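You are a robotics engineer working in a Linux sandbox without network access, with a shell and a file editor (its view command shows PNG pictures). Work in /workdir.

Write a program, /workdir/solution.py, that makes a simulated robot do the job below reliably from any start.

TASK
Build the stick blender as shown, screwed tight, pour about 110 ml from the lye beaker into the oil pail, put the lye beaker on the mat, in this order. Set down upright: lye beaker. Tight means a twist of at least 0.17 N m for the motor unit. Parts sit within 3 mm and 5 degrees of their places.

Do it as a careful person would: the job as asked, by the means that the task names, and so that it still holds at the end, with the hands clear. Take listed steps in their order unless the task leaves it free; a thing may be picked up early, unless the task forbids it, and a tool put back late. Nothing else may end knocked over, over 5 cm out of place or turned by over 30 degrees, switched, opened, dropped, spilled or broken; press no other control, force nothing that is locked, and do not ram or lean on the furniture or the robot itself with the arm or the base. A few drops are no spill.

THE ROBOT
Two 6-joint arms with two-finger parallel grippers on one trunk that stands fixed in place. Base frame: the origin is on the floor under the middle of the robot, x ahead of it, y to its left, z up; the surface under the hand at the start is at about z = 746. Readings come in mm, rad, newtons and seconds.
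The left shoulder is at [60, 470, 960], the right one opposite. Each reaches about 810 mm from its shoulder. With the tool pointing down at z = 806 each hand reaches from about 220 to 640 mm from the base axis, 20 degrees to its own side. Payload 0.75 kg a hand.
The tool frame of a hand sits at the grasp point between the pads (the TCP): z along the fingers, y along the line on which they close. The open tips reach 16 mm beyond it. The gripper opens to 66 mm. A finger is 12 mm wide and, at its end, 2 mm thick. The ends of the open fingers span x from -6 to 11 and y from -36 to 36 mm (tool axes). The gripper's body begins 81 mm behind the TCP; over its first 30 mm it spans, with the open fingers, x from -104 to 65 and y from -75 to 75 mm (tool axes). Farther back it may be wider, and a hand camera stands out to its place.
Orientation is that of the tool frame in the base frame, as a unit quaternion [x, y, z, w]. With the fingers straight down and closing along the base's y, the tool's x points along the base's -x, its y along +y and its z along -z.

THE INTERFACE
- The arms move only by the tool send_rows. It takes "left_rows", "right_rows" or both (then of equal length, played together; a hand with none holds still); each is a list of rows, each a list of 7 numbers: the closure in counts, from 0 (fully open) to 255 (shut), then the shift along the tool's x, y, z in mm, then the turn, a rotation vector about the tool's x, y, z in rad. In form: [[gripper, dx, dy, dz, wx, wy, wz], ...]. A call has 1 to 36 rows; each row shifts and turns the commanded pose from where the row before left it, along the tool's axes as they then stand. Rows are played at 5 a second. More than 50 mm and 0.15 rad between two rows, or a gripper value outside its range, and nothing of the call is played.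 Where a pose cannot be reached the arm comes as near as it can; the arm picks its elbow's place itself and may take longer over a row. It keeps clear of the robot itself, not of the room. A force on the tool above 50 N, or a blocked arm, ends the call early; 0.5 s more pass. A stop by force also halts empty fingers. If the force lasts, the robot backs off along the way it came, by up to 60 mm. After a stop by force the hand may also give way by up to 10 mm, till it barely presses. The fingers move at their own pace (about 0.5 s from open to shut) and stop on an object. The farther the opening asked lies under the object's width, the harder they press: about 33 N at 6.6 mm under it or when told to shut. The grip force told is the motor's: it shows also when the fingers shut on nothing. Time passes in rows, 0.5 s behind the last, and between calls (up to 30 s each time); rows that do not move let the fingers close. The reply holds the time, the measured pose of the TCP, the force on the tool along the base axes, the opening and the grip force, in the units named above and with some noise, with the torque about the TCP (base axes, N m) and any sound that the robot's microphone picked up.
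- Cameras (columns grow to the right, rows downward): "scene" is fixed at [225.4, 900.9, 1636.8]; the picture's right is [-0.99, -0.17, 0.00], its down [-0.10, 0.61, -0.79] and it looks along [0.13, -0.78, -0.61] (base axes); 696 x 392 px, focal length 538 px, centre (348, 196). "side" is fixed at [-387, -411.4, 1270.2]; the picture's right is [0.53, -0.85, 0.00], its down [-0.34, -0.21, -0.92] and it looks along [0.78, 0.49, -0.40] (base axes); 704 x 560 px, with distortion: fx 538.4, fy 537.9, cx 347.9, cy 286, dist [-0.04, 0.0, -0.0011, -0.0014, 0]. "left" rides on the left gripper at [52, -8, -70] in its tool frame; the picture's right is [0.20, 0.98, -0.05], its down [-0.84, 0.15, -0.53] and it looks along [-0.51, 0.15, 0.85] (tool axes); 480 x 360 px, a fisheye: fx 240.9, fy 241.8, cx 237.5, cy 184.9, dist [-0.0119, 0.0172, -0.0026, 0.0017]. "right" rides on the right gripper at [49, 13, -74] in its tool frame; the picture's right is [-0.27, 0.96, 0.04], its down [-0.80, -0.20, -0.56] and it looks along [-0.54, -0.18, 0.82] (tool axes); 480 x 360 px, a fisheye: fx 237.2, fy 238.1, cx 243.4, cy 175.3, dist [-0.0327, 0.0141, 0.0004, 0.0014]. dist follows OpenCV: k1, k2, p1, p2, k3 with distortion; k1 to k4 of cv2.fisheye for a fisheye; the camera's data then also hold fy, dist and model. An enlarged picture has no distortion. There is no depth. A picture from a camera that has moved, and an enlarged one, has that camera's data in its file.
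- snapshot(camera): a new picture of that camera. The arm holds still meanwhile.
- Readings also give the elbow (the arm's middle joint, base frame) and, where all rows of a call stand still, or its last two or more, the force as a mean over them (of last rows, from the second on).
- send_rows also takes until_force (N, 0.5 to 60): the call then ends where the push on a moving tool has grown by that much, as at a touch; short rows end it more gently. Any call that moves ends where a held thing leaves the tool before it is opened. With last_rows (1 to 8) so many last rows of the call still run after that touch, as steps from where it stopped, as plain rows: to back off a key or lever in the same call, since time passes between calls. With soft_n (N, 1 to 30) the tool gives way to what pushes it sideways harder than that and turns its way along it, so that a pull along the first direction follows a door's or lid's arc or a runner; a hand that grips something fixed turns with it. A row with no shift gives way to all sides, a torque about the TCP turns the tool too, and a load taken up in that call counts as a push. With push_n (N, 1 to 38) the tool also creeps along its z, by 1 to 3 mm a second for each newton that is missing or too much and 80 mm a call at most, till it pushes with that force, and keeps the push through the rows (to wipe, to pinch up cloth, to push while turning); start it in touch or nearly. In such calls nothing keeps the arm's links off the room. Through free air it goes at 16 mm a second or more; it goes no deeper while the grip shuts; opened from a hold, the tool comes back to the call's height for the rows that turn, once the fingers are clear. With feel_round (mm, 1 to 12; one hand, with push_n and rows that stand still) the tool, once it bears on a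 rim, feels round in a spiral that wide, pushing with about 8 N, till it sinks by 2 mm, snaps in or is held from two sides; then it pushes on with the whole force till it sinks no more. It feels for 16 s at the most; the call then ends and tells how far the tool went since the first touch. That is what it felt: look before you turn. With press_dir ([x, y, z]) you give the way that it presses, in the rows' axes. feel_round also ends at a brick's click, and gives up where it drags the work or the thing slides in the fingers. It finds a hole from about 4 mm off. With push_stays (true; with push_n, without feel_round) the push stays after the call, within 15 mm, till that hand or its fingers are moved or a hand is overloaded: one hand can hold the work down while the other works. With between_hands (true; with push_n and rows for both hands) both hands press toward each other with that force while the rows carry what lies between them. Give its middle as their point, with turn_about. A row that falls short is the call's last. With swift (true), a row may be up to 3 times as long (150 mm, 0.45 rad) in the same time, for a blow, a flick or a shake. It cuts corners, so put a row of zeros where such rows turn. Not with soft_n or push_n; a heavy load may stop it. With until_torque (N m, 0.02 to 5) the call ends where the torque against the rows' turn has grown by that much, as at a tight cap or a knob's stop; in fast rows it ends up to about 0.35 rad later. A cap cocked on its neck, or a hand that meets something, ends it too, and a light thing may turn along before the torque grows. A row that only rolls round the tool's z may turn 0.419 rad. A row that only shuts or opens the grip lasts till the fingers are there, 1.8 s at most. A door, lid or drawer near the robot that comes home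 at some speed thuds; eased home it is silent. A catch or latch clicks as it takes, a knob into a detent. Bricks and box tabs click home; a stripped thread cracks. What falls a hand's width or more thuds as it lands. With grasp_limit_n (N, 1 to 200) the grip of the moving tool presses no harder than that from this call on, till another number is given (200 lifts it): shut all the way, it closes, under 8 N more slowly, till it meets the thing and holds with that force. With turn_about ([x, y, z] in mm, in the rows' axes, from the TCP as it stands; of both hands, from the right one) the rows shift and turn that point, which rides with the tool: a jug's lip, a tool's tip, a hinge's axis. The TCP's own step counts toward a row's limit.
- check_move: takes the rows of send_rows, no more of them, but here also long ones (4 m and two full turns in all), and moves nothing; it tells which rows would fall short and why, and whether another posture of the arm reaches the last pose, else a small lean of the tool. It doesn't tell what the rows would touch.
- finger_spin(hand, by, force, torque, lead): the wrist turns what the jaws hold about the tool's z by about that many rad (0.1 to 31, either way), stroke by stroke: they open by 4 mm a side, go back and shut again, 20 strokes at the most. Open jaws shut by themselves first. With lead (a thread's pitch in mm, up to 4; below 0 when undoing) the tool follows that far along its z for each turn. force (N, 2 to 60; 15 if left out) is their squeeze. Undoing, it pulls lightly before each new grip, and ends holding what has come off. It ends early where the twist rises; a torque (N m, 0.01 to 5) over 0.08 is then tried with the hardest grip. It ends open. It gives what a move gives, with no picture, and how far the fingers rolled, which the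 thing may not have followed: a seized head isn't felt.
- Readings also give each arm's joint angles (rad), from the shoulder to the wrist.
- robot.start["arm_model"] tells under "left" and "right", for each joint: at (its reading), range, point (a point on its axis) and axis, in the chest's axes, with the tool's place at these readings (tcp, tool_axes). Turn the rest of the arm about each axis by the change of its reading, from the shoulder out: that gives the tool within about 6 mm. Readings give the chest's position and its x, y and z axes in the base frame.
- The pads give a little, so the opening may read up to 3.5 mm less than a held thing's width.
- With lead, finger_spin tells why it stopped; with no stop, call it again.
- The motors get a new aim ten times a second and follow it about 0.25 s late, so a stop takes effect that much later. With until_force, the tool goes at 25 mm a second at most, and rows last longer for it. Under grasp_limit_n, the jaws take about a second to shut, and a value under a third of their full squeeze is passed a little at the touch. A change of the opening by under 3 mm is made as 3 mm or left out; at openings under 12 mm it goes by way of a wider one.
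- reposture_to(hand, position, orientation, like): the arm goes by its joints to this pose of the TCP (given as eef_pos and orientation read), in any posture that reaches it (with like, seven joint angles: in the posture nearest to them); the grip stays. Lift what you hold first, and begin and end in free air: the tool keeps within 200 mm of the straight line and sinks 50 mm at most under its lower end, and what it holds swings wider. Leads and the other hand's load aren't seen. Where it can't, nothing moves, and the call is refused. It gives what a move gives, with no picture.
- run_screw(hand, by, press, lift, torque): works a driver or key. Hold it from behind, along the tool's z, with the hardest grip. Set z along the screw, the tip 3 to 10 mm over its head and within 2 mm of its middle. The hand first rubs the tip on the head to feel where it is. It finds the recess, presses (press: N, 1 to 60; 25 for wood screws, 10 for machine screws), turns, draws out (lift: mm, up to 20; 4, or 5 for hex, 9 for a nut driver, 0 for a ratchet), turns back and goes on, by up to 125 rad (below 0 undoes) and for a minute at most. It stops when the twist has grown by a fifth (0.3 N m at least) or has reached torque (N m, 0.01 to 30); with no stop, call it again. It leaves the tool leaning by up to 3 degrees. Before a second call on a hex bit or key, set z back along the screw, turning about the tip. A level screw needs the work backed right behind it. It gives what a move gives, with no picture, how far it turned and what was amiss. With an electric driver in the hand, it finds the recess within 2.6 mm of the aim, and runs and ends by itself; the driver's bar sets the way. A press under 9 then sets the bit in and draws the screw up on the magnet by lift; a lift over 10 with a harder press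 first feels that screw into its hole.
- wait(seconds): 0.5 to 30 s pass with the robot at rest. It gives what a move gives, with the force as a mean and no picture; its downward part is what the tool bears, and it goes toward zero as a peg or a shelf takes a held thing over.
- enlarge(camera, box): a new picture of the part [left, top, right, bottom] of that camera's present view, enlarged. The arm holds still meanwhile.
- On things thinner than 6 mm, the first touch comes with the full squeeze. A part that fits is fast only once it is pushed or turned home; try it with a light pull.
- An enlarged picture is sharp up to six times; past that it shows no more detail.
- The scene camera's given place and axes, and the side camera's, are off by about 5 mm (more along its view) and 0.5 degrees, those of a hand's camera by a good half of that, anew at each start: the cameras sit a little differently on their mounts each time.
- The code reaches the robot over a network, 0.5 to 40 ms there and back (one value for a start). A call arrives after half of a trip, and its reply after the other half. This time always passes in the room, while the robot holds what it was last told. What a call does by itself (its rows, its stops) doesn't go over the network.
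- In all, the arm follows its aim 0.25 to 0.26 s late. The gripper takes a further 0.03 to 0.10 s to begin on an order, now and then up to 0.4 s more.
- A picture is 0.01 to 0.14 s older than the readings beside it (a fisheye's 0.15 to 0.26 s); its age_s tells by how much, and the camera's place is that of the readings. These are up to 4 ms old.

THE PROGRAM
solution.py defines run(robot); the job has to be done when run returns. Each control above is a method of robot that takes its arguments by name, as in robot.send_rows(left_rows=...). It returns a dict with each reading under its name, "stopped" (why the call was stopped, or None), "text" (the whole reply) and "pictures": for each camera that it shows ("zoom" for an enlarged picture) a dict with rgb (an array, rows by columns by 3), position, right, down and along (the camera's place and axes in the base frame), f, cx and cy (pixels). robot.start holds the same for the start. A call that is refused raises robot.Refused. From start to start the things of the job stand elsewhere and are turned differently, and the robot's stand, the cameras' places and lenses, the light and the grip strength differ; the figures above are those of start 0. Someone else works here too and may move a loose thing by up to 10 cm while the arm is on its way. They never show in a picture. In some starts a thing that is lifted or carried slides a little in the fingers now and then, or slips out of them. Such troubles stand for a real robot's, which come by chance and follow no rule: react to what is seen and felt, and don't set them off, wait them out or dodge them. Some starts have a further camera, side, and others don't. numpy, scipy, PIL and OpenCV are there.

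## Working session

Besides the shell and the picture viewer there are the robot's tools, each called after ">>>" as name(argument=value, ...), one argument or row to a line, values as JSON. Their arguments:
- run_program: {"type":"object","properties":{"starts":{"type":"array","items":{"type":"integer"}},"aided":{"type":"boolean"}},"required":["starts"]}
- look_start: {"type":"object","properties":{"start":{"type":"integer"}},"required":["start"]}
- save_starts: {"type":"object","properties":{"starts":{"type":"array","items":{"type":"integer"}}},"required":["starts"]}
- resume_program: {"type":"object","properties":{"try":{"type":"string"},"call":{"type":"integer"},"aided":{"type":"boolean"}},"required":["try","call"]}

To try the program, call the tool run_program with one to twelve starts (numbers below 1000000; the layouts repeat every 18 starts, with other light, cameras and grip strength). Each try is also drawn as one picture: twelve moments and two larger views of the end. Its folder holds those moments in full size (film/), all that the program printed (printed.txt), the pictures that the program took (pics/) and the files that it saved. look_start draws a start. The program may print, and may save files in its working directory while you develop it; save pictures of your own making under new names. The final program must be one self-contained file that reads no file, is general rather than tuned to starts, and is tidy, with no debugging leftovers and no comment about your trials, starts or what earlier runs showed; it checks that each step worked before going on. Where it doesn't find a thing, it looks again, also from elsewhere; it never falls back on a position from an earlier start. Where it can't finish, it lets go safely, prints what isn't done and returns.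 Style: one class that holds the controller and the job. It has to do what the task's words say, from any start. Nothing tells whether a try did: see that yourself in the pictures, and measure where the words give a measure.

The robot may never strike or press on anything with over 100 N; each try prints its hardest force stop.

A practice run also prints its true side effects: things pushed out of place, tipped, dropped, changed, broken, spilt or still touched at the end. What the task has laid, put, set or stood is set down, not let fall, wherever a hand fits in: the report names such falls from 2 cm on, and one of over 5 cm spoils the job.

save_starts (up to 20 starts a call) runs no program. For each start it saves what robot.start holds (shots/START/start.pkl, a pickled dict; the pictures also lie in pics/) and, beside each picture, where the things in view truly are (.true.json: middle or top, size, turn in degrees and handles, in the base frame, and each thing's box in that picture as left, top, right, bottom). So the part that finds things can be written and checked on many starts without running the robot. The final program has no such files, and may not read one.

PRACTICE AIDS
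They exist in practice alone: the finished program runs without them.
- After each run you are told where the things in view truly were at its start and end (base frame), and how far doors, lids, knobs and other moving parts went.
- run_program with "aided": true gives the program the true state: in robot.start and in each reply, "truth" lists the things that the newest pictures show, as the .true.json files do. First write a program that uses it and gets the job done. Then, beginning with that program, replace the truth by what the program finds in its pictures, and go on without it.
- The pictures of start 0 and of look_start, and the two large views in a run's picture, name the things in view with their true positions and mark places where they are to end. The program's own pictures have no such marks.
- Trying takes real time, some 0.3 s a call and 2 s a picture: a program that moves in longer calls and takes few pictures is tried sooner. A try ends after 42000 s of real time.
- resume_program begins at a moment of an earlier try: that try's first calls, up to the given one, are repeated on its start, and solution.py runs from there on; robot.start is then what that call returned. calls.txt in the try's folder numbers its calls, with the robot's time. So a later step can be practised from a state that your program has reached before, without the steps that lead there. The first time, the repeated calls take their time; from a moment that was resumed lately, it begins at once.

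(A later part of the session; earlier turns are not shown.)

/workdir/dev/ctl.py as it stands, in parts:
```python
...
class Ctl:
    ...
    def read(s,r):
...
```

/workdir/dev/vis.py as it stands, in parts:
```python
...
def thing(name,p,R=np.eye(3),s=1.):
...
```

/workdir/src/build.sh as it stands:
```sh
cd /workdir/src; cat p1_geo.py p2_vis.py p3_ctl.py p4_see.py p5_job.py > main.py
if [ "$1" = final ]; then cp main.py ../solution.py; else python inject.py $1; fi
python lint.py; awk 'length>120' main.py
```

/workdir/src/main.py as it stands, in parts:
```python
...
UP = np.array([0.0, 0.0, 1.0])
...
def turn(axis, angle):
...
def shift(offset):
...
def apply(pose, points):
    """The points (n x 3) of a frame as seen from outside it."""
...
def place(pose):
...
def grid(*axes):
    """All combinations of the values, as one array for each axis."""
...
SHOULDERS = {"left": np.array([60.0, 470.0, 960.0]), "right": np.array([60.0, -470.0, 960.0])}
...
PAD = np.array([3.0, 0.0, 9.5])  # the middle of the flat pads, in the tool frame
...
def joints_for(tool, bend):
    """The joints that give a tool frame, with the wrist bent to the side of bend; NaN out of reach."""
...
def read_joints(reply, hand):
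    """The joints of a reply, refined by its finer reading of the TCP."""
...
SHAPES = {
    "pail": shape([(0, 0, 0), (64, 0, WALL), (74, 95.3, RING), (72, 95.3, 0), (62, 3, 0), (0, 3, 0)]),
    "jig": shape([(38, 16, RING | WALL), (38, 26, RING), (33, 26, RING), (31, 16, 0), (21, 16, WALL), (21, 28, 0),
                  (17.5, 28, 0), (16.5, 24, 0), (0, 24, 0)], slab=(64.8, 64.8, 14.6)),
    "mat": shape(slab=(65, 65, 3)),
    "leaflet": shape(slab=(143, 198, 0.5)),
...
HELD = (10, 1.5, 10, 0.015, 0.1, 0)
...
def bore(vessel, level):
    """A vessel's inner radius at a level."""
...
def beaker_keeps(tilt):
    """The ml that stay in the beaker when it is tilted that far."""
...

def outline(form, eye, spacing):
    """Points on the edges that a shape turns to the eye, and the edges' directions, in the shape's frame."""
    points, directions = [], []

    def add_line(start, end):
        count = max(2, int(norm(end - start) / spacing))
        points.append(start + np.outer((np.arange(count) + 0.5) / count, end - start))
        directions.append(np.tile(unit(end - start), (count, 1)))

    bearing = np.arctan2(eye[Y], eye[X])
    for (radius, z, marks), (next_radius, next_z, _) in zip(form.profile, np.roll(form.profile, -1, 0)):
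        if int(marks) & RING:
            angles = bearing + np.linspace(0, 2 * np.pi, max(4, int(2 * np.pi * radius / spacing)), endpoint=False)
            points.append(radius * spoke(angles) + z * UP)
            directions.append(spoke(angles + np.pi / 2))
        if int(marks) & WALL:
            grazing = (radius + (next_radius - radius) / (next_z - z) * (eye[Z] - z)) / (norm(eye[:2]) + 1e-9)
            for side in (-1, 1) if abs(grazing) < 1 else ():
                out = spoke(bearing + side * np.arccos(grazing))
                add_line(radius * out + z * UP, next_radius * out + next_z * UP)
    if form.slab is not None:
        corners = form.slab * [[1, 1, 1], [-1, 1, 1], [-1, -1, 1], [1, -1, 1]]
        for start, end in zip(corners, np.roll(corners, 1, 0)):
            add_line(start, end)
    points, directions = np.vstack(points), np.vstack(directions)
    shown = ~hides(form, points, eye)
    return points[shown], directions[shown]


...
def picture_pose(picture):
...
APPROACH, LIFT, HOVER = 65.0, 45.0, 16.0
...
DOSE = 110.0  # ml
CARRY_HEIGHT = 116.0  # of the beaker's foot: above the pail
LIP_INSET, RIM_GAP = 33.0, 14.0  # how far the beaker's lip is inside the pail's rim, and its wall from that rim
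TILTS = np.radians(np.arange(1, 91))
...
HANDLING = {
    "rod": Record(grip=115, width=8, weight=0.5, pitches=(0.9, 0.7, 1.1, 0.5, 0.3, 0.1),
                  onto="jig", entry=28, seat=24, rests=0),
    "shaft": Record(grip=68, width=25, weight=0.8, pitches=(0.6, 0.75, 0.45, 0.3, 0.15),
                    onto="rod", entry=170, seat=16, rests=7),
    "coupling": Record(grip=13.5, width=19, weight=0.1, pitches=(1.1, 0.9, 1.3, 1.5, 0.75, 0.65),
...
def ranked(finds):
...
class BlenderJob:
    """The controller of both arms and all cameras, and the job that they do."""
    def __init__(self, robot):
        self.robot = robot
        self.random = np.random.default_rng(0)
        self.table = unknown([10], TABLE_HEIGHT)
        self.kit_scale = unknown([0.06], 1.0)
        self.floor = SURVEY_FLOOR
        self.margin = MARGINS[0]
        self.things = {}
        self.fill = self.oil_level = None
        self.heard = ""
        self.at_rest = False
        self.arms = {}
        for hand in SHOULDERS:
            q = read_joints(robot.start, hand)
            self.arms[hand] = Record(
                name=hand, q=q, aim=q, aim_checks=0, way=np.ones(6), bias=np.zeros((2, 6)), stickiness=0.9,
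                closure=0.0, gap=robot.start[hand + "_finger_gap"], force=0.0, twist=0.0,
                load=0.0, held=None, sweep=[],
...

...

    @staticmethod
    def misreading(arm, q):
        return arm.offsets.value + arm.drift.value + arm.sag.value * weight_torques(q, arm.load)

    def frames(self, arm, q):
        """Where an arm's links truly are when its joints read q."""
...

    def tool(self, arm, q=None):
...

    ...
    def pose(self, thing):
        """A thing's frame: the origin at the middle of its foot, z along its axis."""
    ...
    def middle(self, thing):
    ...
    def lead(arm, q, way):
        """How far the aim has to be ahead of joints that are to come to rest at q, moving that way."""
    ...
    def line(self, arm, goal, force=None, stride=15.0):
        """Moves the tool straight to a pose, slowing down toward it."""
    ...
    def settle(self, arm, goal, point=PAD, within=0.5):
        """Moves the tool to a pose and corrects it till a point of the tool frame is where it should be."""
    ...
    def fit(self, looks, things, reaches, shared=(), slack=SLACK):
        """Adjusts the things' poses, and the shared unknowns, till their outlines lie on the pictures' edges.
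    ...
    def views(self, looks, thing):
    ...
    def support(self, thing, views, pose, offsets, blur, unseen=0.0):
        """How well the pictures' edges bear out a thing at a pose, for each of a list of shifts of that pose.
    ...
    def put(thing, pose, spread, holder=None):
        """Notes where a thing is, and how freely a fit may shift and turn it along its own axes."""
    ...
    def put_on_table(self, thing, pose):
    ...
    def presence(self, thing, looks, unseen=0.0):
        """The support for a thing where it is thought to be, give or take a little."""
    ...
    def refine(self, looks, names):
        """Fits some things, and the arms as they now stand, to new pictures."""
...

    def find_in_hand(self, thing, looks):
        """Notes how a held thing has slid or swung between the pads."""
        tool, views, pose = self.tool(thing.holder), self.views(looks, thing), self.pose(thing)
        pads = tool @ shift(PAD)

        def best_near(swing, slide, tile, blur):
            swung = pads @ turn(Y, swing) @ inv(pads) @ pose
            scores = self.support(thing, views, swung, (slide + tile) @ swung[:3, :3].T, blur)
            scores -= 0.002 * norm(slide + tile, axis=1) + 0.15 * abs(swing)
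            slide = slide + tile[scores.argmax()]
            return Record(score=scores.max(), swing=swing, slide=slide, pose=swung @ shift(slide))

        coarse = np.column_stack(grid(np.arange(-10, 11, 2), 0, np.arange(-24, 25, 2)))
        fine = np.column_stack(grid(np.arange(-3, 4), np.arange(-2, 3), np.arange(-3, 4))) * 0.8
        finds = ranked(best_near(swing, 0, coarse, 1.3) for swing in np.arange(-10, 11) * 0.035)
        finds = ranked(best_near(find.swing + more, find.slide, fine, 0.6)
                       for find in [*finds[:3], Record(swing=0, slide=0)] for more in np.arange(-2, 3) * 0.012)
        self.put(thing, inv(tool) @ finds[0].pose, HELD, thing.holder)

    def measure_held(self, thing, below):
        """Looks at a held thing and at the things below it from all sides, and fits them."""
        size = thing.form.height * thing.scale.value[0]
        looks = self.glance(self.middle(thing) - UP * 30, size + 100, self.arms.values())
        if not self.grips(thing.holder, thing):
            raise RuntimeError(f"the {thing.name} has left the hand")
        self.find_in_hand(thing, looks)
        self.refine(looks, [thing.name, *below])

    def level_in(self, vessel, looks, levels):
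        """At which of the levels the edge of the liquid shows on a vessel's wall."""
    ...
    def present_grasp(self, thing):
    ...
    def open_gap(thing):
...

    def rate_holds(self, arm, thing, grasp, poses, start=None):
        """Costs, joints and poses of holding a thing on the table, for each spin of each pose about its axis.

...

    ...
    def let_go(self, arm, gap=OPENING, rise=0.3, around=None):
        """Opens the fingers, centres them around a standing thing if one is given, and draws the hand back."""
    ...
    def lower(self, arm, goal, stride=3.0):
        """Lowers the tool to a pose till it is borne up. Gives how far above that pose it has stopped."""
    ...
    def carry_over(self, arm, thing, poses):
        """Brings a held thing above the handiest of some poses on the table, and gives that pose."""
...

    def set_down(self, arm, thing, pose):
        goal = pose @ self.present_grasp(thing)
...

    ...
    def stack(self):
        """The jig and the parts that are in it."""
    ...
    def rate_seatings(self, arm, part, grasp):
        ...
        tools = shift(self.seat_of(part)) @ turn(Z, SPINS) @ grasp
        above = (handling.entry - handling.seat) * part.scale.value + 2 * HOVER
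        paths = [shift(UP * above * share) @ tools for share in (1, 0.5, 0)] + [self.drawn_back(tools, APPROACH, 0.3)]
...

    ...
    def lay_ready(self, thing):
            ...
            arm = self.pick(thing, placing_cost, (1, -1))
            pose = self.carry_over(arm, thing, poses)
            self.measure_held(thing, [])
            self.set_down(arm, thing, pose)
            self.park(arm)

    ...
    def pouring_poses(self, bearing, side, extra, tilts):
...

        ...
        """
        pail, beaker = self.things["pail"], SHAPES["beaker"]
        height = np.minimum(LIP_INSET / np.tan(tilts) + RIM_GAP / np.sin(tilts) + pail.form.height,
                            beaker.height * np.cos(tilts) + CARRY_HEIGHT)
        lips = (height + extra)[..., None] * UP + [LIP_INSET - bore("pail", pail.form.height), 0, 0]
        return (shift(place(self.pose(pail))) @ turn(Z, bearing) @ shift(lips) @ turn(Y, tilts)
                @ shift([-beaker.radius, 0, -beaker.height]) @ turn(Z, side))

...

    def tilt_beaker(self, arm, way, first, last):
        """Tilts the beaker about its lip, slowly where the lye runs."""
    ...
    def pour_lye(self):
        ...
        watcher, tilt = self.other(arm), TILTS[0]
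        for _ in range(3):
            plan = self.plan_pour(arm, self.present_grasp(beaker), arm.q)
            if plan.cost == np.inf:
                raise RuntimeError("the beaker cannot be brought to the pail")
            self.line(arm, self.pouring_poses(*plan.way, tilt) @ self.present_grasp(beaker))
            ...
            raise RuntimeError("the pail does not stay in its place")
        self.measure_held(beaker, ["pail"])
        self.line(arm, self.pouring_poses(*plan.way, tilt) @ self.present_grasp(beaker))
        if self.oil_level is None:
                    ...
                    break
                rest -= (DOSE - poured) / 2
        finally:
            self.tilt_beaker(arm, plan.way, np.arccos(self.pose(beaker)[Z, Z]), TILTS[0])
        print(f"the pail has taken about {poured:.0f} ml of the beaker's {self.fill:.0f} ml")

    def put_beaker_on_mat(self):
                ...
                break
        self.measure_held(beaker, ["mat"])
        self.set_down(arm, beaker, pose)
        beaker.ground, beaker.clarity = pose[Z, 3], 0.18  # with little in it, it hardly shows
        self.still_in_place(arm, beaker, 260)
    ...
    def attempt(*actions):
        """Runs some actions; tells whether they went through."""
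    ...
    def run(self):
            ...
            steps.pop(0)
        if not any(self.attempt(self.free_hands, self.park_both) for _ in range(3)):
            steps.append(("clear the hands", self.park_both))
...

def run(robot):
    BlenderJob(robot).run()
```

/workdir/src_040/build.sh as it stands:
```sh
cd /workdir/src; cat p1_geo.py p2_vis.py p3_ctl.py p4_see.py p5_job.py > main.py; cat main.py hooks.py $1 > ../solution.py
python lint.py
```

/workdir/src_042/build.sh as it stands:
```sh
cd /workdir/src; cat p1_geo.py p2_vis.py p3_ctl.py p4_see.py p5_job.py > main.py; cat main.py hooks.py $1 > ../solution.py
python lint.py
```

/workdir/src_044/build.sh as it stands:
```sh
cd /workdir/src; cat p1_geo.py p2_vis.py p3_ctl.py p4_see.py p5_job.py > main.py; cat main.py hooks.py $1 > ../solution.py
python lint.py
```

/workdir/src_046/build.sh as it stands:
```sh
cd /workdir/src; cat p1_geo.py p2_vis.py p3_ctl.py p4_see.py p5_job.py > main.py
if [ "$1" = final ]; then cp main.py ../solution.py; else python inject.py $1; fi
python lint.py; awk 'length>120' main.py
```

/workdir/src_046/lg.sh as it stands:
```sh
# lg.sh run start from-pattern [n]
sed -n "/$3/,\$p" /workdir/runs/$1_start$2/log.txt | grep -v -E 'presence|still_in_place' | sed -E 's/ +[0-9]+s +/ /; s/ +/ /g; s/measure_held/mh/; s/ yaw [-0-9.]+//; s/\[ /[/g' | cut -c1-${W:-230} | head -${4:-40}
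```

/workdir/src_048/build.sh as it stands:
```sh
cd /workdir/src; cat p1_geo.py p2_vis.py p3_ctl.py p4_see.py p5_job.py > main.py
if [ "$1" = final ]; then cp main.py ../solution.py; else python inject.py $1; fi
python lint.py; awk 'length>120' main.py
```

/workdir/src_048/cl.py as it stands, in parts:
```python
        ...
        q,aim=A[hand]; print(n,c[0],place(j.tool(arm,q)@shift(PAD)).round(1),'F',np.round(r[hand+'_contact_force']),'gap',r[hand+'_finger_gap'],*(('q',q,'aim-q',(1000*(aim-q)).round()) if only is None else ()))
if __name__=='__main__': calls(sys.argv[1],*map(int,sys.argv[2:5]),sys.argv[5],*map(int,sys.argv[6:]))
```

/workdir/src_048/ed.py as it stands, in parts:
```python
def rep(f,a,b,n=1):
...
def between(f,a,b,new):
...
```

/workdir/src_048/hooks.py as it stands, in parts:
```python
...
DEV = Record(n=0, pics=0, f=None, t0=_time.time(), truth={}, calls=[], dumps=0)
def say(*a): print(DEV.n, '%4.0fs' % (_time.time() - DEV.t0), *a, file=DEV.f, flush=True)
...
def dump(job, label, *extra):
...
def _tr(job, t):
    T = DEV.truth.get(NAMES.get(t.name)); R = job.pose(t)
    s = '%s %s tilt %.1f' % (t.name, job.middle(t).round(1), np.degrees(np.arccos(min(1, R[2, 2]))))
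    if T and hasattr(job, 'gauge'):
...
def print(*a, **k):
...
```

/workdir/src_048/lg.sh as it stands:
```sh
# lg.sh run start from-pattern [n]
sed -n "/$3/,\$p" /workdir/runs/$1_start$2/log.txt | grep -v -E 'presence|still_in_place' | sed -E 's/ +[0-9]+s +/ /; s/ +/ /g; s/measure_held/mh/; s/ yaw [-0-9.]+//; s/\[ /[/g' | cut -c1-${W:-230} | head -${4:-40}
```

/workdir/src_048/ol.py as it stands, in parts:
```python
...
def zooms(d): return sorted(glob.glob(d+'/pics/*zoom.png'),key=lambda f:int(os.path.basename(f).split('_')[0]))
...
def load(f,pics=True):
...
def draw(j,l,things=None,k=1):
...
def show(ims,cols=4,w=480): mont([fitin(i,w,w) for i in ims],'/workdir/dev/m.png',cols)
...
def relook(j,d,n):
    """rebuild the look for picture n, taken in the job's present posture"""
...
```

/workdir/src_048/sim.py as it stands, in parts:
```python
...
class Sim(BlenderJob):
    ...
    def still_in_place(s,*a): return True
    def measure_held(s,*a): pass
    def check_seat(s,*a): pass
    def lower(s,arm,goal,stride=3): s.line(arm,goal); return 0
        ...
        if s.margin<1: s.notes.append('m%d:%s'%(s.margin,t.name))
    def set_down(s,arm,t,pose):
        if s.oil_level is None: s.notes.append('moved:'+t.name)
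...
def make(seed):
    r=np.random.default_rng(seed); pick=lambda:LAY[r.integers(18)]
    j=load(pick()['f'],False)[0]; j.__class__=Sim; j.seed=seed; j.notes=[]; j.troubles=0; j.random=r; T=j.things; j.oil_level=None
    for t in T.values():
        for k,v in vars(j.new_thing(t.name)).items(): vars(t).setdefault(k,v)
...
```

```bash
cd /workdir && nproc; for r in 040 041 042 043 044 047 050; do echo $r $(ls runs/${r}_*/st/*find_in_hand.pkl 2>/dev/null | wc -l) $(ls runs/${r}_*/pics/*zoom.png 2>/dev/null| wc -l); done; cat src/ed.py; cat src/resume.txt; ls runs/050_start9013/st | sed -n '70,95p' | tr '\n' ' '
cat > src/f1.py <<'E'
"""state of the failed try 049/9013 at its measure_held before the tilt"""
from ol import *
def failed(nums=(793,794,795,796)):
    j,(t,L),T=load(glob.glob('/workdir/runs/050_start9013/st/081_*')[0],False)
    d='/workdir/runs/049_start9013'; Zs=[int(os.path.basename(f).split('_')[0]) for f in zooms(d)]
    for h,n in (('left',nums[2]),('right',nums[3])):
        p=json.load(open(f'{d}/pics/{n}_zoom.json')); tool=shift(-SHOULDERS[h])@picture_pose(p)@inv(j.cameras[h].mount)
        j.arms[h].q=joints_for(tool,1 if h=='left' else -1)
    return j,t,[relook(j,d,Zs.index(n)) for n in nums]
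if __name__=='__main__':
    for nums in ((793,794,795,796),(857,858,859,860)):
        j,t,L=failed(nums); print([l.camera.name for l in L], apply(j.present_grasp(t),PAD[None]))
        V=j.views(L,t); dz=np.arange(-46,41,4)
        for sw in (-.2,-.12,-.06,0,.06,.12,.2):
            pads=j.tool(t.holder)@shift(PAD); P=pads@turn(Y,sw)@inv(pads)@j.pose(t); tile=np.column_stack(grid(np.arange(-10,11,2),0,np.arange(-46,41,2)))
            s=j.support(t,V,P,tile@P[:3,:3].T,1.3).reshape(11,-1,2).max((0,2)); print('%5.2f'%sw,(s*100).round().astype(int))
        j.find_in_hand(t,L); j.refine(L,['beaker']); print(apply(j.present_grasp(t),PAD[None]), j.middle(t), np.degrees(np.arccos(j.pose(t)[2,2])), j.presence(t,L), t.clarity)
E
cd src && python f1.py
```

```text
2
040 37 1550
041 120 1985
042 206 2301
043 91 1091
044 221 2827
047 8 285
050 38 467
def rep(f,a,b,n=1):
    s=open('/workdir/src/'+f).read(); assert s.count(a)>=1,(f,a); assert n==0 or s.count(a)==n,(f,a,s.count(a)); open('/workdir/src/'+f,'w').write(s.replace(a,b))
def between(f,a,b,new):
    s=open('/workdir/src/'+f).read(); i=s.index(a); k=s.index(b,i+1) if b else len(s); open('/workdir/src/'+f,'w').write(s[:i]+new+s[k:])
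/workdir/runs/032_start33/st/069_screw.pkl
070_find_in_hand.pkl 071_check_seat.pkl 072_pour_lye.pkl 073_presence.pkl 074_presence.pkl 075_presence.pkl 076_presence.pkl 077_presence.pkl 078_presence.pkl 079_presence.pkl 080_presence.pkl 081_find_in_hand.pkl 082_level_in.pkl 083_level_in.pkl 084_put_beaker_on_mat.pkl 085_carry_over.pkl 086_presence.pkl 087_presence.pkl 088_find_in_hand.pkl 089_presence.pkl 090_presence.pkl 091_presence.pkl 092_free_hands.pkl 093_end.pkl ['scene', 'side', 'left', 'right'] [[ 0.77 -0.03 56.95]]
-0.20 [12 17 26 23 17 12 10 12 10 12 12  9 12 14 12 12 13 20 16 15 17 20]
-0.12 [15 17 25 25 20 16 14 14 11 14 14 13 14 12 13 15 17 19 18 18 16 18]
-0.06 [16 20 22 25 21 18 17 16 14 15 12 15 15 17 13 16 19 21 19 18 15 17]
 0.00 [26 30 21 22 19 18 16 18 13 17 13 16 14 17 16 16 23 19 19 19 16 16]
 0.06 [23 23 16 20 18 19 17 14 13 14 13 13 12 15 14 14 23 17 18 20 14 18]
 0.12 [20 18 18 15 17 18 17 15 16 13 13 14 13 16 17 16 22 17 18 18 15 18]
 0.20 [20 17 17 17 18 20 16 13 13 14 13 10 14 13 16 18 17 16 17 16 16 15]
[[10.71 -1.55 35.96]] [ 450.   -139.83  214.75] 1.4462511142333718 0.2706789700517251 0.4114161437395675
['scene', 'side', 'left', 'right'] [[ 0.77 -0.03 56.95]]
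-0.20 [ 4  3  1  4  6  0  3  1  3  5  3  4 12  8  6  7  9 13 13 15 16 12]
-0.12 [ 3  4  2  8  5  0  2  4  4  4  3  3  6  7  5  9  9 10 13 14 14 10]
-0.06 [ 5  9  5  6  4  2  3  5  4  3  4  4  5  7  6  7  9 10  9 13 13 10]
 0.00 [ 9  9  7  4  3  3  4  6  3  3  5  5  6  8  7  7 10 10  9 11 12 11]
 0.06 [ 9 13 11  6  5  5  5  6  4  7  7  6  5  7  9  7 10  8 10 11 11 12]
 0.12 [13 16 12  7  6 11 11  9  6 10  7  7  8  8  9  9  9 11 11  9 10 11]
 0.20 [25 24 22 12 17 18 14 14 13 14 13 11 11 11 12 13 10 10 10 12 10  9]
[[ 9.81 -2.53 66.4 ]] [ 423.3  -317.35  138.63] 12.49334324036507 0.17046860337423975 0.4114161437395675
```

```bash
cd /workdir/src && cat > f2.py <<'E'
from f1 import *
ims=[]
for nums in ((793,794,795,796),(857,858,859,860)):
    out=[]
    for dz in (-44,-38,-32,-20,-10,0,10,20):
        best=None
        for sw in (-.2,-.1,0,.1,.2,.3):
            j,t,L=failed(nums)
            for a in j.arms.values(): a.drift.value[:]=0
            if nums[0]>800: j.put_on_table(j.things['pail'],shift([-21,-3,0])@j.pose(j.things['pail']))
            j.refine(L,['pail','mat','jig','motor'])
            tool=j.tool(t.holder); pads=tool@shift(PAD); P=pads@turn(Y,sw)@inv(pads)@j.pose(t)
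            tile=np.column_stack(grid(np.arange(-14,15,2),0,dz+np.arange(-3,4,2))); s=j.support(t,j.views(L,t),P,tile@P[:3,:3].T,1.3)
            j.put(t,inv(tool)@P@shift(tile[s.argmax()]),HELD,t.holder); j.refine(L,['beaker']); p=j.presence(t,L)
            if best is None or p>best[0]: best=(p,s.max(),sw,j,t,L)
        p,s,sw,j,t,L=best; print(dz,'pres %.2f coarse %.2f sw %.1f'%(p,s,sw),apply(j.present_grasp(t),PAD[None])[0],j.middle(t),'tilt %.1f'%np.degrees(np.arccos(j.pose(t)[2,2])),t.nudge.value[[1,3]]); out.append(best)
    p,s,sw,j,t,L=max(out,key=lambda b:b[0]); ims+=[draw(j,l,[t]) for l in L]
show(ims,4,400); print(j.table.value)
E
python f2.py
```

```text
-44 pres 0.42 coarse 0.27 sw -0.1 [19.97  0.09 95.77] [ 449.52 -143.    152.51] tilt 6.6 [3.74 0.04]
-38 pres 0.44 coarse 0.29 sw -0.1 [19.31  0.18 95.79] [ 449.48 -142.66  152.54] tilt 6.6 [3.93 0.04]
-32 pres 0.28 coarse 0.22 sw -0.2 [14.87 -1.31 95.61] [ 448.07 -137.51  154.96] tilt 7.1 [4.6  0.04]
-20 pres 0.20 coarse 0.21 sw 0.0 [18.27 -1.34 82.43] [ 451.39 -146.66  169.49] tilt 0.5 [1.66 0.  ]
-10 pres 0.18 coarse 0.16 sw -0.1 [16.91 -0.41 67.1 ] [ 451.29 -142.91  182.11] tilt 7.6 [1.21 0.01]
0 pres 0.16 coarse 0.18 sw 0.0 [15.1  -0.46 60.66] [ 450.5  -143.72  190.21] tilt 1.2 [2.18 0.03]
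10 pres 0.17 coarse 0.14 sw 0.3 [ 9.98 -0.32 43.3 ] [ 448.89 -137.23  210.58] tilt 16.3 [1.66 0.03]
20 pres 0.26 coarse 0.23 sw 0.0 [10.48 -1.31 36.01] [ 450.04 -139.66  214.76] tilt 1.1 [2.03 0.02]
-44 pres 0.44 coarse 0.27 sw 0.1 [18.73  0.01 99.37] [ 421.96 -326.62  103.89] tilt 5.1 [1.68 0.02]
-38 pres 0.44 coarse 0.25 sw 0.1 [18.85  0.05 99.37] [ 422.01 -326.76  103.85] tilt 5.1 [1.66 0.02]
-32 pres 0.22 coarse 0.07 sw 0.0 [13.31 -1.69 97.35] [ 424.16 -321.54  105.59] tilt 4.7 [1.93 0.  ]
-20 pres 0.19 coarse 0.23 sw 0.2 [17.59 -0.76 83.14] [ 423.78 -326.23  123.14] tilt 8.7 [0.8 0. ]
-10 pres 0.19 coarse 0.09 sw 0.0 [17.08 -1.13 66.41] [ 423.47 -322.18  137.42] tilt 4.1 [1.38 0.  ]
0 pres 0.18 coarse 0.09 sw 0.0 [18.   -1.5  63.91] [ 423.53 -322.58  139.13] tilt 2.1 [2.3  0.01]
10 pres 0.15 coarse 0.13 sw 0.1 [15.53 -1.62 47.23] [ 424.28 -319.22  157.04] tilt 5.3 [1.73 0.  ]
20 pres 0.16 coarse 0.13 sw -0.2 [16.04 -1.34 34.45] [ 424.04 -322.17  165.14] tilt 9.0 [ 0.49 -0.02]
[737.84]
```

View /workdir/dev/m.png

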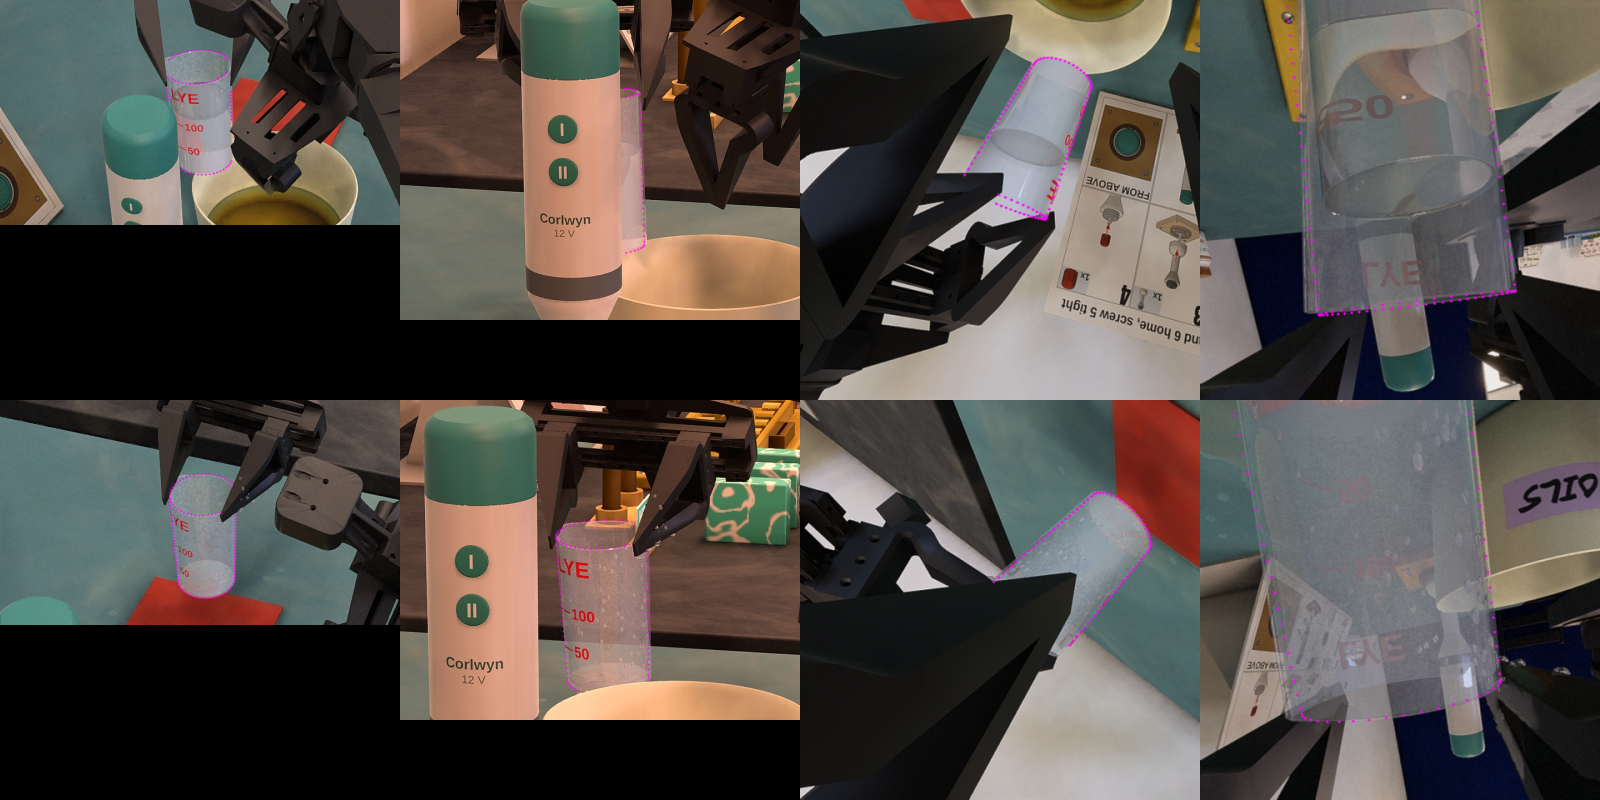

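```bash
cd /workdir/src && grep -n "def find_in_hand" p*.py && python - <<'E'
from ed import *
between('p4_see.py','    def find_in_hand','    def measure_held','''    def find_in_hand(self, thing, looks):
        """Notes how a held thing has slid or swung between the pads: a little, unless it shows better farther off."""
        tool, views, pose = self.tool(thing.holder), self.views(looks, thing), self.pose(thing)
        pads = tool @ shift(PAD)

        def best_near(swing, slide, tile, blur, reluctance=0.002):
            swung = pads @ turn(Y, swing) @ inv(pads) @ pose
            scores = self.support(thing, views, swung, (slide + tile) @ swung[:3, :3].T, blur)
            scores -= reluctance * norm(slide + tile, axis=1) + 0.15 * abs(swing)
            slide = slide + tile[scores.argmax()]
            return Record(score=scores.max(), swing=swing, slide=slide, pose=swung @ shift(slide))

        def presence_once_fitted(find):
            self.put(thing, inv(tool) @ find.pose, HELD, thing.holder)
            self.fit([Record(**vars(look)) for look in looks], [thing], [3, 2.5, 2, 1.5, 1])
            return self.presence(thing, looks)

        swings, side = np.arange(-10, 11) * 0.035, HANDLING[thing.name].width / 3 + 7
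        coarse = np.column_stack(grid(np.arange(-10, 11, 2), 0, np.arange(-24, 25, 2)))
        fine = np.column_stack(grid(np.arange(-3, 4), np.arange(-2, 3), np.arange(-3, 4))) * 0.8
        all_over = np.column_stack(grid(np.arange(-side, side, 2), 0, -np.arange(0, 1.1 * thing.form.height, 3)))
        finds = ranked(best_near(swing, 0, coarse, 1.3) for swing in swings)
        near = ranked(best_near(find.swing + more, find.slide, fine, 0.6)
                      for find in [*finds[:3], Record(swing=0, slide=0)] for more in np.arange(-2, 3) * 0.012)[0]
        far = ranked(best_near(swing, place(inv(pose) @ pads), all_over, 1.3, 0) for swing in swings[::2])
        best = max(near, *far[:3], key=lambda find: presence_once_fitted(find) + 0.07 * (find is near))
        self.put(thing, inv(tool) @ best.pose, HELD, thing.holder)

''')
E
cat p1_geo.py p2_vis.py p3_ctl.py p4_see.py p5_job.py > main.py
cat > f3.py <<'E'
"""wide in-hand search on saved measurements: as they were, and with the noted hold put off by a long slide"""
from ol import *
from multiprocessing import Pool
_p=BlenderJob.presence; LOG=[]
def p2(s,t,L,u=0):
    r=_p(s,t,L,u); LOG.append((r,*apply(s.present_grasp(t),PAD[None])[0])); return r
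BlenderJob.presence=p2
def one(f):
    try: j,(t,L),T=load(f)
    except Exception as e: return None
    r=np.random.default_rng(len(f)+int(os.path.basename(f)[:3])); LOG.clear(); t0=time.time(); j.find_in_hand(t,L); dt=time.time()-t0; A=np.array(LOG)
    j.fit([Record(**vars(l)) for l in L],[t],[2,1]); tool=j.tool(t.holder); P=j.pose(t); LOG.clear()
    s=dict(rod=26,shaft=28,coupling=6,motor=42,battery=18,beaker=38,body=40)[t.name]; x=r.uniform(-1,1)*(HANDLING[t.name].width/3)
    P=P@shift([x,0,s]); pads=tool@shift(PAD); P=pads@turn(Y,r.uniform(-.15,.15))@turn(X,r.normal(0,.015))@inv(pads)@P
    j.put(t,inv(tool)@P,HELD,t.holder); j.find_in_hand(t,L)
    return dict(f=f,name=t.name,A=A,B=np.array(LOG),dt=dt,clarity=t.clarity,n=len(L))
if __name__=='__main__':
    F=sorted(glob.glob('/workdir/runs/0[45]?_*/st/*find_in_hand.pkl'))
    R=[r for r in Pool(2).imap(one,F) if r]; pickle.dump(R,open('/tmp/f3.pkl','wb')); print(len(R))
E
python f1.py | grep '^\[\['; time timeout 3000 python f3.py
```

```text
p4_see.py:412:    def find_in_hand(self, thing, looks):
[[21.43  0.32 95.69]] [ 449.71 -143.83  152.33] 6.758383097594921 0.39914511000131153 0.4114161437395675
[[ 20.68   0.62 100.02]] [ 422.22 -328.74  103.  ] 4.994909848588421 0.4311562552013431 0.4114161437395675
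721
real	6m44.839s
user	12m59.192s
sys	0m8.054s
```

```bash
cd /workdir/src && cat > f4.py <<'E'
import pickle,numpy as np,collections
np.set_printoptions(precision=2,suppress=True,linewidth=200)
R=pickle.load(open('/tmp/f3.pkl','rb')); M=0.07
pick=lambda A:(A[:,0]+M*(np.arange(len(A))==0)).argmax()
by=collections.defaultdict(list)
for r in R:
    A,B=r['A'],r['B']; a=A[pick(A)]; b=B[pick(B)]; d=np.linalg.norm(A[:,1:]-A[0,1:],axis=1)
    adv=(A[d>4,0]-A[0,0]).max() if (d>4).any() else -1
    if np.linalg.norm(a[1:]-A[0,1:])>2: print('changed',r['f'][14:-17],r['name'],A[0],a)
    e=np.linalg.norm(b[1:]-a[1:]); had=np.linalg.norm(B[:,1:]-a[1:],axis=1).min()<3
    by[r['name']].append((adv,e<3,had,r['dt'],a[0],a[0]/r['clarity']))
    if e>3 and r['name']=='beaker': print('missed',r['f'][14:-17],a,b,had)
for n,v in by.items():
    v=np.array(v); print(n,len(v),'false adv top',np.sort(v[:,0])[-4:],'found %.2f (cand %.2f) dt %.1f'%tuple(v[:,1:4].mean(0)),'pres',np.percentile(v[:,4],[0,5,50]),np.percentile(v[:,5],[0,5,50]))
E
python f4.py
```

```text
missed 042_start85/st/088 [ 0.37  0.74 -1.59 55.87] [ 0.37  3.11 -0.92 59.07] False
changed 043_start91/st/069 body [  0.31  -0.09   2.4  165.81] [  0.4   -1.2    1.35 167.38]
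missed 047_start123/st/031 [ 0.35  2.15 -0.04 52.83] [ 0.31  3.29 -0.22 32.61] True
rod 128 false adv top [-0.    0.    0.01  0.02] found 0.97 (cand 1.00) dt 0.4 pres [0.33 0.39 0.5 ] [0.58 0.7  0.93]
shaft 151 false adv top [-1.   -0.21 -0.17 -0.14] found 1.00 (cand 1.00) dt 0.6 pres [0.3  0.35 0.47] [0.52 0.58 0.81]
coupling 119 false adv top [-1. -1. -1. -1.] found 0.99 (cand 1.00) dt 0.4 pres [0.32 0.36 0.48] [0.52 0.6  0.8 ]
motor 118 false adv top [-1.   -1.   -0.28 -0.2 ] found 1.00 (cand 1.00) dt 0.5 pres [0.3  0.41 0.56] [0.45 0.65 0.93]
battery 111 false adv top [-1.   -1.   -0.25 -0.05] found 0.99 (cand 0.99) dt 0.4 pres [0.35 0.39 0.54] [0.65 0.73 1.06]
beaker 58 false adv top [-1.   -1.   -1.   -0.06] found 0.97 (cand 0.98) dt 0.4 pres [0.25 0.3  0.39] [0.74 0.79 1.01]
body 36 false adv top [-0.15 -0.14 -0.14 -0.12] found 1.00 (cand 1.00) dt 0.6 pres [0.4  0.47 0.55] [0.99 1.17 1.38]
```

```bash
cd /workdir/src && grep -n "lifted\|set_down\|LIP_INSET\|RIM_GAP\|CARRY_HEIGHT\|LIFT\b" p*.py | cut -c1-150; python - <<'E'
from ed import *
import glob,os
def anyrep(a,b):
    fs=[os.path.basename(f) for f in glob.glob('/workdir/src/p[1-5]_*.py') if a in open(f).read()]; assert len(fs)==1,(a,fs); rep(fs[0],a,b)
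def anybetween(a,b,new):
    fs=[os.path.basename(f) for f in glob.glob('/workdir/src/p[1-5]_*.py') if a in open(f).read()]; assert len(fs)==1,(a,fs); between(fs[0],a,b,new)
open('ed.py','a').write('''import glob,os
def _f(a):
    fs=[os.path.basename(f) for f in glob.glob('/workdir/src/p[1-5]_*.py') if a in open(f).read()]; assert len(fs)==1,(a,fs); return fs[0]
def anyrep(a,b): rep(_f(a),a,b)
def anybetween(a,b,new): between(_f(a),a,b,new)
''')
anyrep("0.07 * (find is near)","0.04 * (find is near)")
anybetween("CARRY_HEIGHT = 116.0","TILTS = ",'''CARRY_HEIGHT = 145.0  # of the beaker's foot: above the pail, however low the beaker hangs in the fingers
LIP_INSET = 55.0  # how far the beaker's lip is inside the pail's rim at full tilt
LIP_HEIGHTS = np.radians([0, 50, 90]), [CARRY_HEIGHT + SHAPES["beaker"].height, 149, 109]  # at these tilts
SAFE_SLIDE = 16.0  # how far the beaker may have slid in the fingers and still be poured from
''')
anybetween("    @staticmethod\n    def lifted(thing, tools):","    def rate_holds",'''    @staticmethod
    def lifted(thing, tools, share=1.0):
        return shift(UP * share * (CARRY_HEIGHT if thing.name == "beaker" else LIFT)) @ tools

''')
anybetween("    def set_down(self, arm, thing, pose):","    # ---",'''    def set_down(self, arm, thing, pose, below=()):
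        """Lowers a thing to a pose and lets it go; where touch and sight disagree, it first looks and feels again."""
        for _ in range(3):
            self.measure_held(thing, below)
            goal = pose @ self.present_grasp(thing)
            self.settle(arm, self.lifted(thing, goal, 0.5), within=1.5)
            if abs(self.lower(arm, goal)) < 8:
                break
        self.put_on_table(thing, shift((place(self.tool(arm)) - place(goal)) * [1, 1, 0]) @ pose)
        self.let_go(arm, self.open_gap(thing), rise=1)

''')
anyrep('''            pose = self.carry_over(arm, thing, poses)
            self.measure_held(thing, [])
            self.set_down(arm, thing, pose)
''','''            self.set_down(arm, thing, self.carry_over(arm, thing, poses))
''')
anyrep('''        self.measure_held(beaker, ["mat"])
        self.set_down(arm, beaker, pose)
''','''        self.set_down(arm, beaker, pose, ["mat"])
''')
anyrep("part.scale.value + 2 * HOVER","part.scale.value + 3 * HOVER")
anybetween("        pail, beaker = self.things[\"pail\"], SHAPES[\"beaker\"]\n","        return (shift(place(self.pose(pail)))",'''        pail, beaker = self.things["pail"], SHAPES["beaker"]
        ahead = LIP_INSET * np.sin(tilts) - bore("pail", pail.form.height)
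        height = np.interp(tilts, *LIP_HEIGHTS) + extra * np.sin(tilts)
        lips = np.stack(np.broadcast_arrays(ahead, 0, height), -1)
''')
anyrep('''def outline(form, eye, spacing):''','''def tilt_to_keep(rest):
    """The tilt at which so many ml stay in the beaker."""
    return np.interp(-rest, -beaker_keeps(TILTS), TILTS)


def outline(form, eye, spacing):''')
anyrep('''    def tilt_beaker(self''','''    def check_hold(self, beaker):
        """Looks how the beaker sits in the fingers; if it has slid far, it has to be set down and taken anew."""
        self.measure_held(beaker, ["pail"])
        slide = norm(apply(self.present_grasp(beaker), PAD[None]) - UP * HANDLING["beaker"].grip)
        if slide > SAFE_SLIDE:
            raise RuntimeError(f"the beaker has slid by {slide:.0f} mm in the fingers")

    def tilt_beaker(self''')
anyrep('''        self.measure_held(beaker, ["pail"])
        self.line(arm, self.pouring''','''        self.check_hold(beaker)
        self.line(arm, self.pouring''')
anyrep('''        try:
            for _ in range(3):
                last, tilt = tilt, np.interp(-rest, -beaker_keeps(TILTS), TILTS)
''','''        try:
            last, tilt = tilt, tilt_to_keep(self.fill + 25)  # just short of where the lye begins to run
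            self.tilt_beaker(arm, plan.way, last, tilt)
            self.check_hold(beaker)
            for _ in range(3):
                last, tilt = tilt, tilt_to_keep(rest)
''')
anyrep('''                rest -= (DOSE - poured) / 2
''','''                rest -= (DOSE - poured) / 2
            else:
                self.undone.append("get the whole dose into the pail")
''')
anyrep('''        self.heard = ""
        self.at_rest = False
''','''        self.undone = []
        self.heard = ""
        self.at_rest = False
''')
anybetween("        if not any(self.attempt(self.free_hands, self.park_both)","\n\ndef run(robot)",'''        self.undone += [name for name, _ in steps]
        if not any(self.attempt(self.free_hands, self.park_both) for _ in range(3)):
            self.undone.append("clear the hands")
        print("not done: " + ", ".join(self.undone) if self.undone else "all done")
''')
E
cat p1_geo.py p2_vis.py p3_ctl.py p4_see.py p5_job.py > main.py; python lint.py; awk 'length>120' main.py
python - <<'E'
s=open('sim.py').read()
s=s.replace("j.oil_level=None\n","j.oil_level=None; j.undone=[]; j.slid=seed%3\n")
s=s.replace("def set_down(s,arm,t,pose):","def set_down(s,arm,t,pose,b=()):")
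s=s.replace("    def measure_held(s,*a): pass\n",'''    def measure_held(s,t,below):
        if t.name=='beaker' and 'pail' in below:
            s.slid-=1
            if s.slid==0: pads=shift(PAD); s.put(t,pads@turn(Y,s.random.uniform(-.15,.15))@shift([42,0,0])@inv(pads)@t.pose if t.pose[0,2]<0 else shift([-42,0,0])@t.pose,HELD,t.holder)
    def tilt_beaker(s,arm,way,a,b):
        s.notes.append('x%d'%way[2]); BlenderJob.tilt_beaker(s,arm,way,a,b)
''')
open('sim.py','w').write(s)
E
python -c "
from main import *
print(np.degrees([tilt_to_keep(v) for v in (165,145,135,120,10)]))"; head -3 ../dev/sim2.txt; wc -l ../dev/sim?.txt; time timeout 560 python sim.py 400:460 > ../dev/sim3.txt; cut -c1-170 ../dev/sim3.txt | sed 's/the beaker has slid by 42 mm in the fingers @check_hold/slid/; s/\[slid\] //' | grep -v -E '^[0-9]+ ok [0-9]+s (aloft[35] |moved:[a-z]+ |x0 |x25 )*(x0|x25)$'; grep -c x25 ../dev/sim3.txt; wc -l ../dev/sim3.txt
```

```text
p1_geo.py:114:EASY_LIFT = 9.9  # N m: a shoulder cannot raise much more than this
p3_ctl.py:19:APPROACH, LIFT, HOVER = 65.0, 45.0, 16.0
p3_ctl.py:31:CARRY_HEIGHT = 116.0  # of the beaker's foot: above the pail
p3_ctl.py:32:LIP_INSET, RIM_GAP = 33.0, 14.0  # how far the beaker's lip is inside the pail's rim, and its wall from that rim
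p3_ctl.py:382:        """A posture with the shoulder lifted till the hand is at cruising height, or as far as there is room."""
p3_ctl.py:416:            overload = np.maximum(weight_torques(q[able], load)[..., 1].max(1) - EASY_LIFT, 0)
p5_job.py:21:    def lifted(thing, tools):
p5_job.py:22:        return shift(UP * (CARRY_HEIGHT if thing.name == "beaker" else LIFT)) @ tools
p5_job.py:31:        paths = [self.lifted(thing, tools)] + [self.drawn_back(tools, APPROACH * share) for share in (0, 0.5, 1)]
p5_job.py:96:            if burdens[-1] < EASY_LIFT + 0.2 or costs.min() == np.inf or thing.ground:
p5_job.py:101:        self.line(arm, self.lifted(thing, tool), stride=8)
p5_job.py:102:        if self.tool(arm)[Z, 3] < tool[Z, 3] + LIFT / 2:
p5_job.py:160:        """What it costs to set a thing down in the handiest of some poses, once it is lifted to a posture."""
p5_job.py:174:            self.line(arm, self.lifted(thing, spun[costs.argmin()] @ grasp))
p5_job.py:179:    def set_down(self, arm, thing, pose):
p5_job.py:181:        self.settle(arm, shift(UP * LIFT / 2) @ goal, within=1.5)
p5_job.py:216:        """What it costs to seat a part, or to pour from the beaker, once it is lifted to a posture."""
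p5_job.py:242:            self.set_down(arm, thing, pose)
p5_job.py:500:        height = np.minimum(LIP_INSET / np.tan(tilts) + RIM_GAP / np.sin(tilts) + pail.form.height,
p5_job.py:501:                            beaker.height * np.cos(tilts) + CARRY_HEIGHT)
p5_job.py:502:        lips = (height + extra)[..., None] * UP + [LIP_INSET - bore("pail", pail.form.height), 0, 0]
p5_job.py:588:        self.set_down(arm, beaker, pose)
p5_job.py:608:        self.set_down(arm, thing, self.carry_over(arm, thing, self.free_poses(thing)))
[30.11930085 43.16801635 48.2991799  54.5678526  84.59375367]
441 ok 14s 
440 ok 16s 
443 ok 14s 
  40 ../dev/sim0.txt
 400 ../dev/sim1.txt
 206 ../dev/sim2.txt
 646 total
401 ok 24s x25 [slid]
403 FAIL 11s [the coupling cannot be taken @insert>pick]
413 ok 23s x25 [slid]
416 ok 26s x0 [slid]
419 ok 20s x25 [slid]
422 ok 20s aloft5 x25 [slid]
428 ok 21s x25 [slid]
437 ok 25s x25 [slid]
440 ok 23s x25 [slid]
443 ok 24s x25 [slid]
446 ok 23s x0 [slid]
449 ok 50s moved:beaker x25 [slid]
452 ok 20s x0 [slid]
36
54 ../dev/sim3.txt
real	9m20.010s
user	0m0.305s
sys	0m0.049s
```

```bash
cd /workdir/src && cat > x7.py <<'E'
def run(robot):
    DEV.f = open('log.txt', 'w'); DEV.t0 = _time.time()
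    job = BlenderJob.__new__(BlenderJob); st, _, DEV.truth, DEV.n = _pickle.load(open('/workdir/runs/050_start9013/st/081_find_in_hand.pkl', 'rb')); vars(job).update(st, robot=robot, undone=[])
    for h, a in job.arms.items():
        a.q = read_joints(robot.start, h); a.aim = a.q + job.lead(a, a.q, a.way); a.aim_checks = 0; a.drift.value[:] = 0
    def once(*a):
        del job.pick, job.lay_ready
        return job.arms['right']
    job.pick = once; job.lay_ready = lambda t: None
    try: job.run(6)
    except BaseException: say(''.join(_tb.format_exc().splitlines(True)[-9:]))
    finally: dump(job, 'end'); _pickle.dump(DEV.calls, open('calls.pkl', 'wb'))
E
sh build.sh x7.py
```

```text
(no output)
```

>>> resume_program(
  try="049_start9013",
  call=735,
  aided=true,
)

```text
start 9013: the program crashed; ended at 896 s after 0 calls; force stops 0; side effects: lye beaker is still touched; picture: runs/053_start9013/film.png
truly, at the start (base frame, mm): beater rod middle [546.0, 289.0, 807.0], turned 113.0 degrees; blender shaft middle [454.0, 259.0, 804.0], turned -55.0 degrees; drive coupling middle [347.0, 21.0, 746.0], turned -26.0 degrees; motor unit middle [565.0, -9.0, 763.0], turned -103.0 degrees; battery pack middle [276.0, 49.0, 760.0], turned 70.0 degrees; lye beaker middle [286.0, -332.0, 784.0], turned -173.0 degrees; oil pail middle [380.0, -131.0, 784.0], turned -8.0 degrees; mat top [427.0, -317.0, 740.0], turned -95.0 degrees
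truly, at the end (base frame, mm): blender shaft middle [435.0, 34.0, 819.0], turned -33.0 degrees; motor unit middle [435.0, 34.0, 935.0], turned 180.0 degrees; battery pack middle [435.0, 34.0, 1009.0], turned -170.0 degrees; lye beaker middle [449.0, -140.0, 890.0], turned 171.0 degrees; oil pail middle [380.0, -131.0, 784.0], turned -8.0 degrees; mat top [427.0, -317.0, 740.0], turned -95.0 degrees; leaflet middle [728.0, 34.0, 861.0], turned -103.0 degrees
Traceback (most recent call last):
  File "solution.py", line 2156, in run
    finally: dump(job, 'end'); _pickle.dump(DEV.calls, open('calls.pkl', 'wb'))
             ~~~~^^^^^^^^^^^^
  File "solution.py", line 2043, in dump
    _P(open('st/' + name, 'wb')).dump(({k: v for k, v in vars(job).items() if k != 'robot'}, extra, dict(DEV.truth), DEV.n)); return name
    ~~~~~~~~~~~~~~~~~~~~~~~~~~~~~~~~~^^^^^^^^^^^^^^^^^^^^^^^^^^^^^^^^^^^^^^^^^^^^^^^^^^^^^^^^^^^^^^^^^^^^^^^^^^^^^^^^^^^^^^^
AttributeError: Can't get local object 'run.<locals>.once'
```

```bash
cd /workdir && cp src_048/main.py solution.py; sh src/lg.sh 053 9013 'pour_lye' 50
```

```text
(no output)
```

```bash
cd /workdir/src && python - <<'E'
s=open('x7.py').read()
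s=s.replace("        del job.pick, job.lay_ready\n","        BlenderJob.pick, BlenderJob.lay_ready = keep\n").replace("    job.pick = once; job.lay_ready = lambda t: None\n","    keep = BlenderJob.pick, BlenderJob.lay_ready; BlenderJob.pick = once; BlenderJob.lay_ready = lambda s, t: None\n")
open('x7.py','w').write(s)
E
sh build.sh x7.py
```

```text
(no output)
```

>>> resume_program(
  try="049_start9013",
  call=735,
  aided=true,
)

```text
start 9013: the program ran to its end; ended at 1223 s after 215 calls; force stops 0; side effects: none; picture: runs/054_start9013/film.png
truly, at the start (base frame, mm): beater rod middle [546.0, 289.0, 807.0], turned 113.0 degrees; blender shaft middle [454.0, 259.0, 804.0], turned -55.0 degrees; drive coupling middle [347.0, 21.0, 746.0], turned -26.0 degrees; motor unit middle [565.0, -9.0, 763.0], turned -103.0 degrees; battery pack middle [276.0, 49.0, 760.0], turned 70.0 degrees; lye beaker middle [286.0, -332.0, 784.0], turned -173.0 degrees; oil pail middle [380.0, -131.0, 784.0], turned -8.0 degrees; mat top [427.0, -317.0, 740.0], turned -95.0 degrees
truly, at the end (base frame, mm): blender shaft middle [435.0, 34.0, 819.0], turned -33.0 degrees; motor unit middle [435.0, 34.0, 935.0], turned 180.0 degrees; battery pack middle [435.0, 34.0, 1009.0], turned -170.0 degrees; lye beaker middle [431.0, -315.0, 787.0], turned 134.0 degrees; oil pail middle [380.0, -131.0, 784.0], turned -8.0 degrees; mat top [427.0, -317.0, 740.0], turned -95.0 degrees
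```

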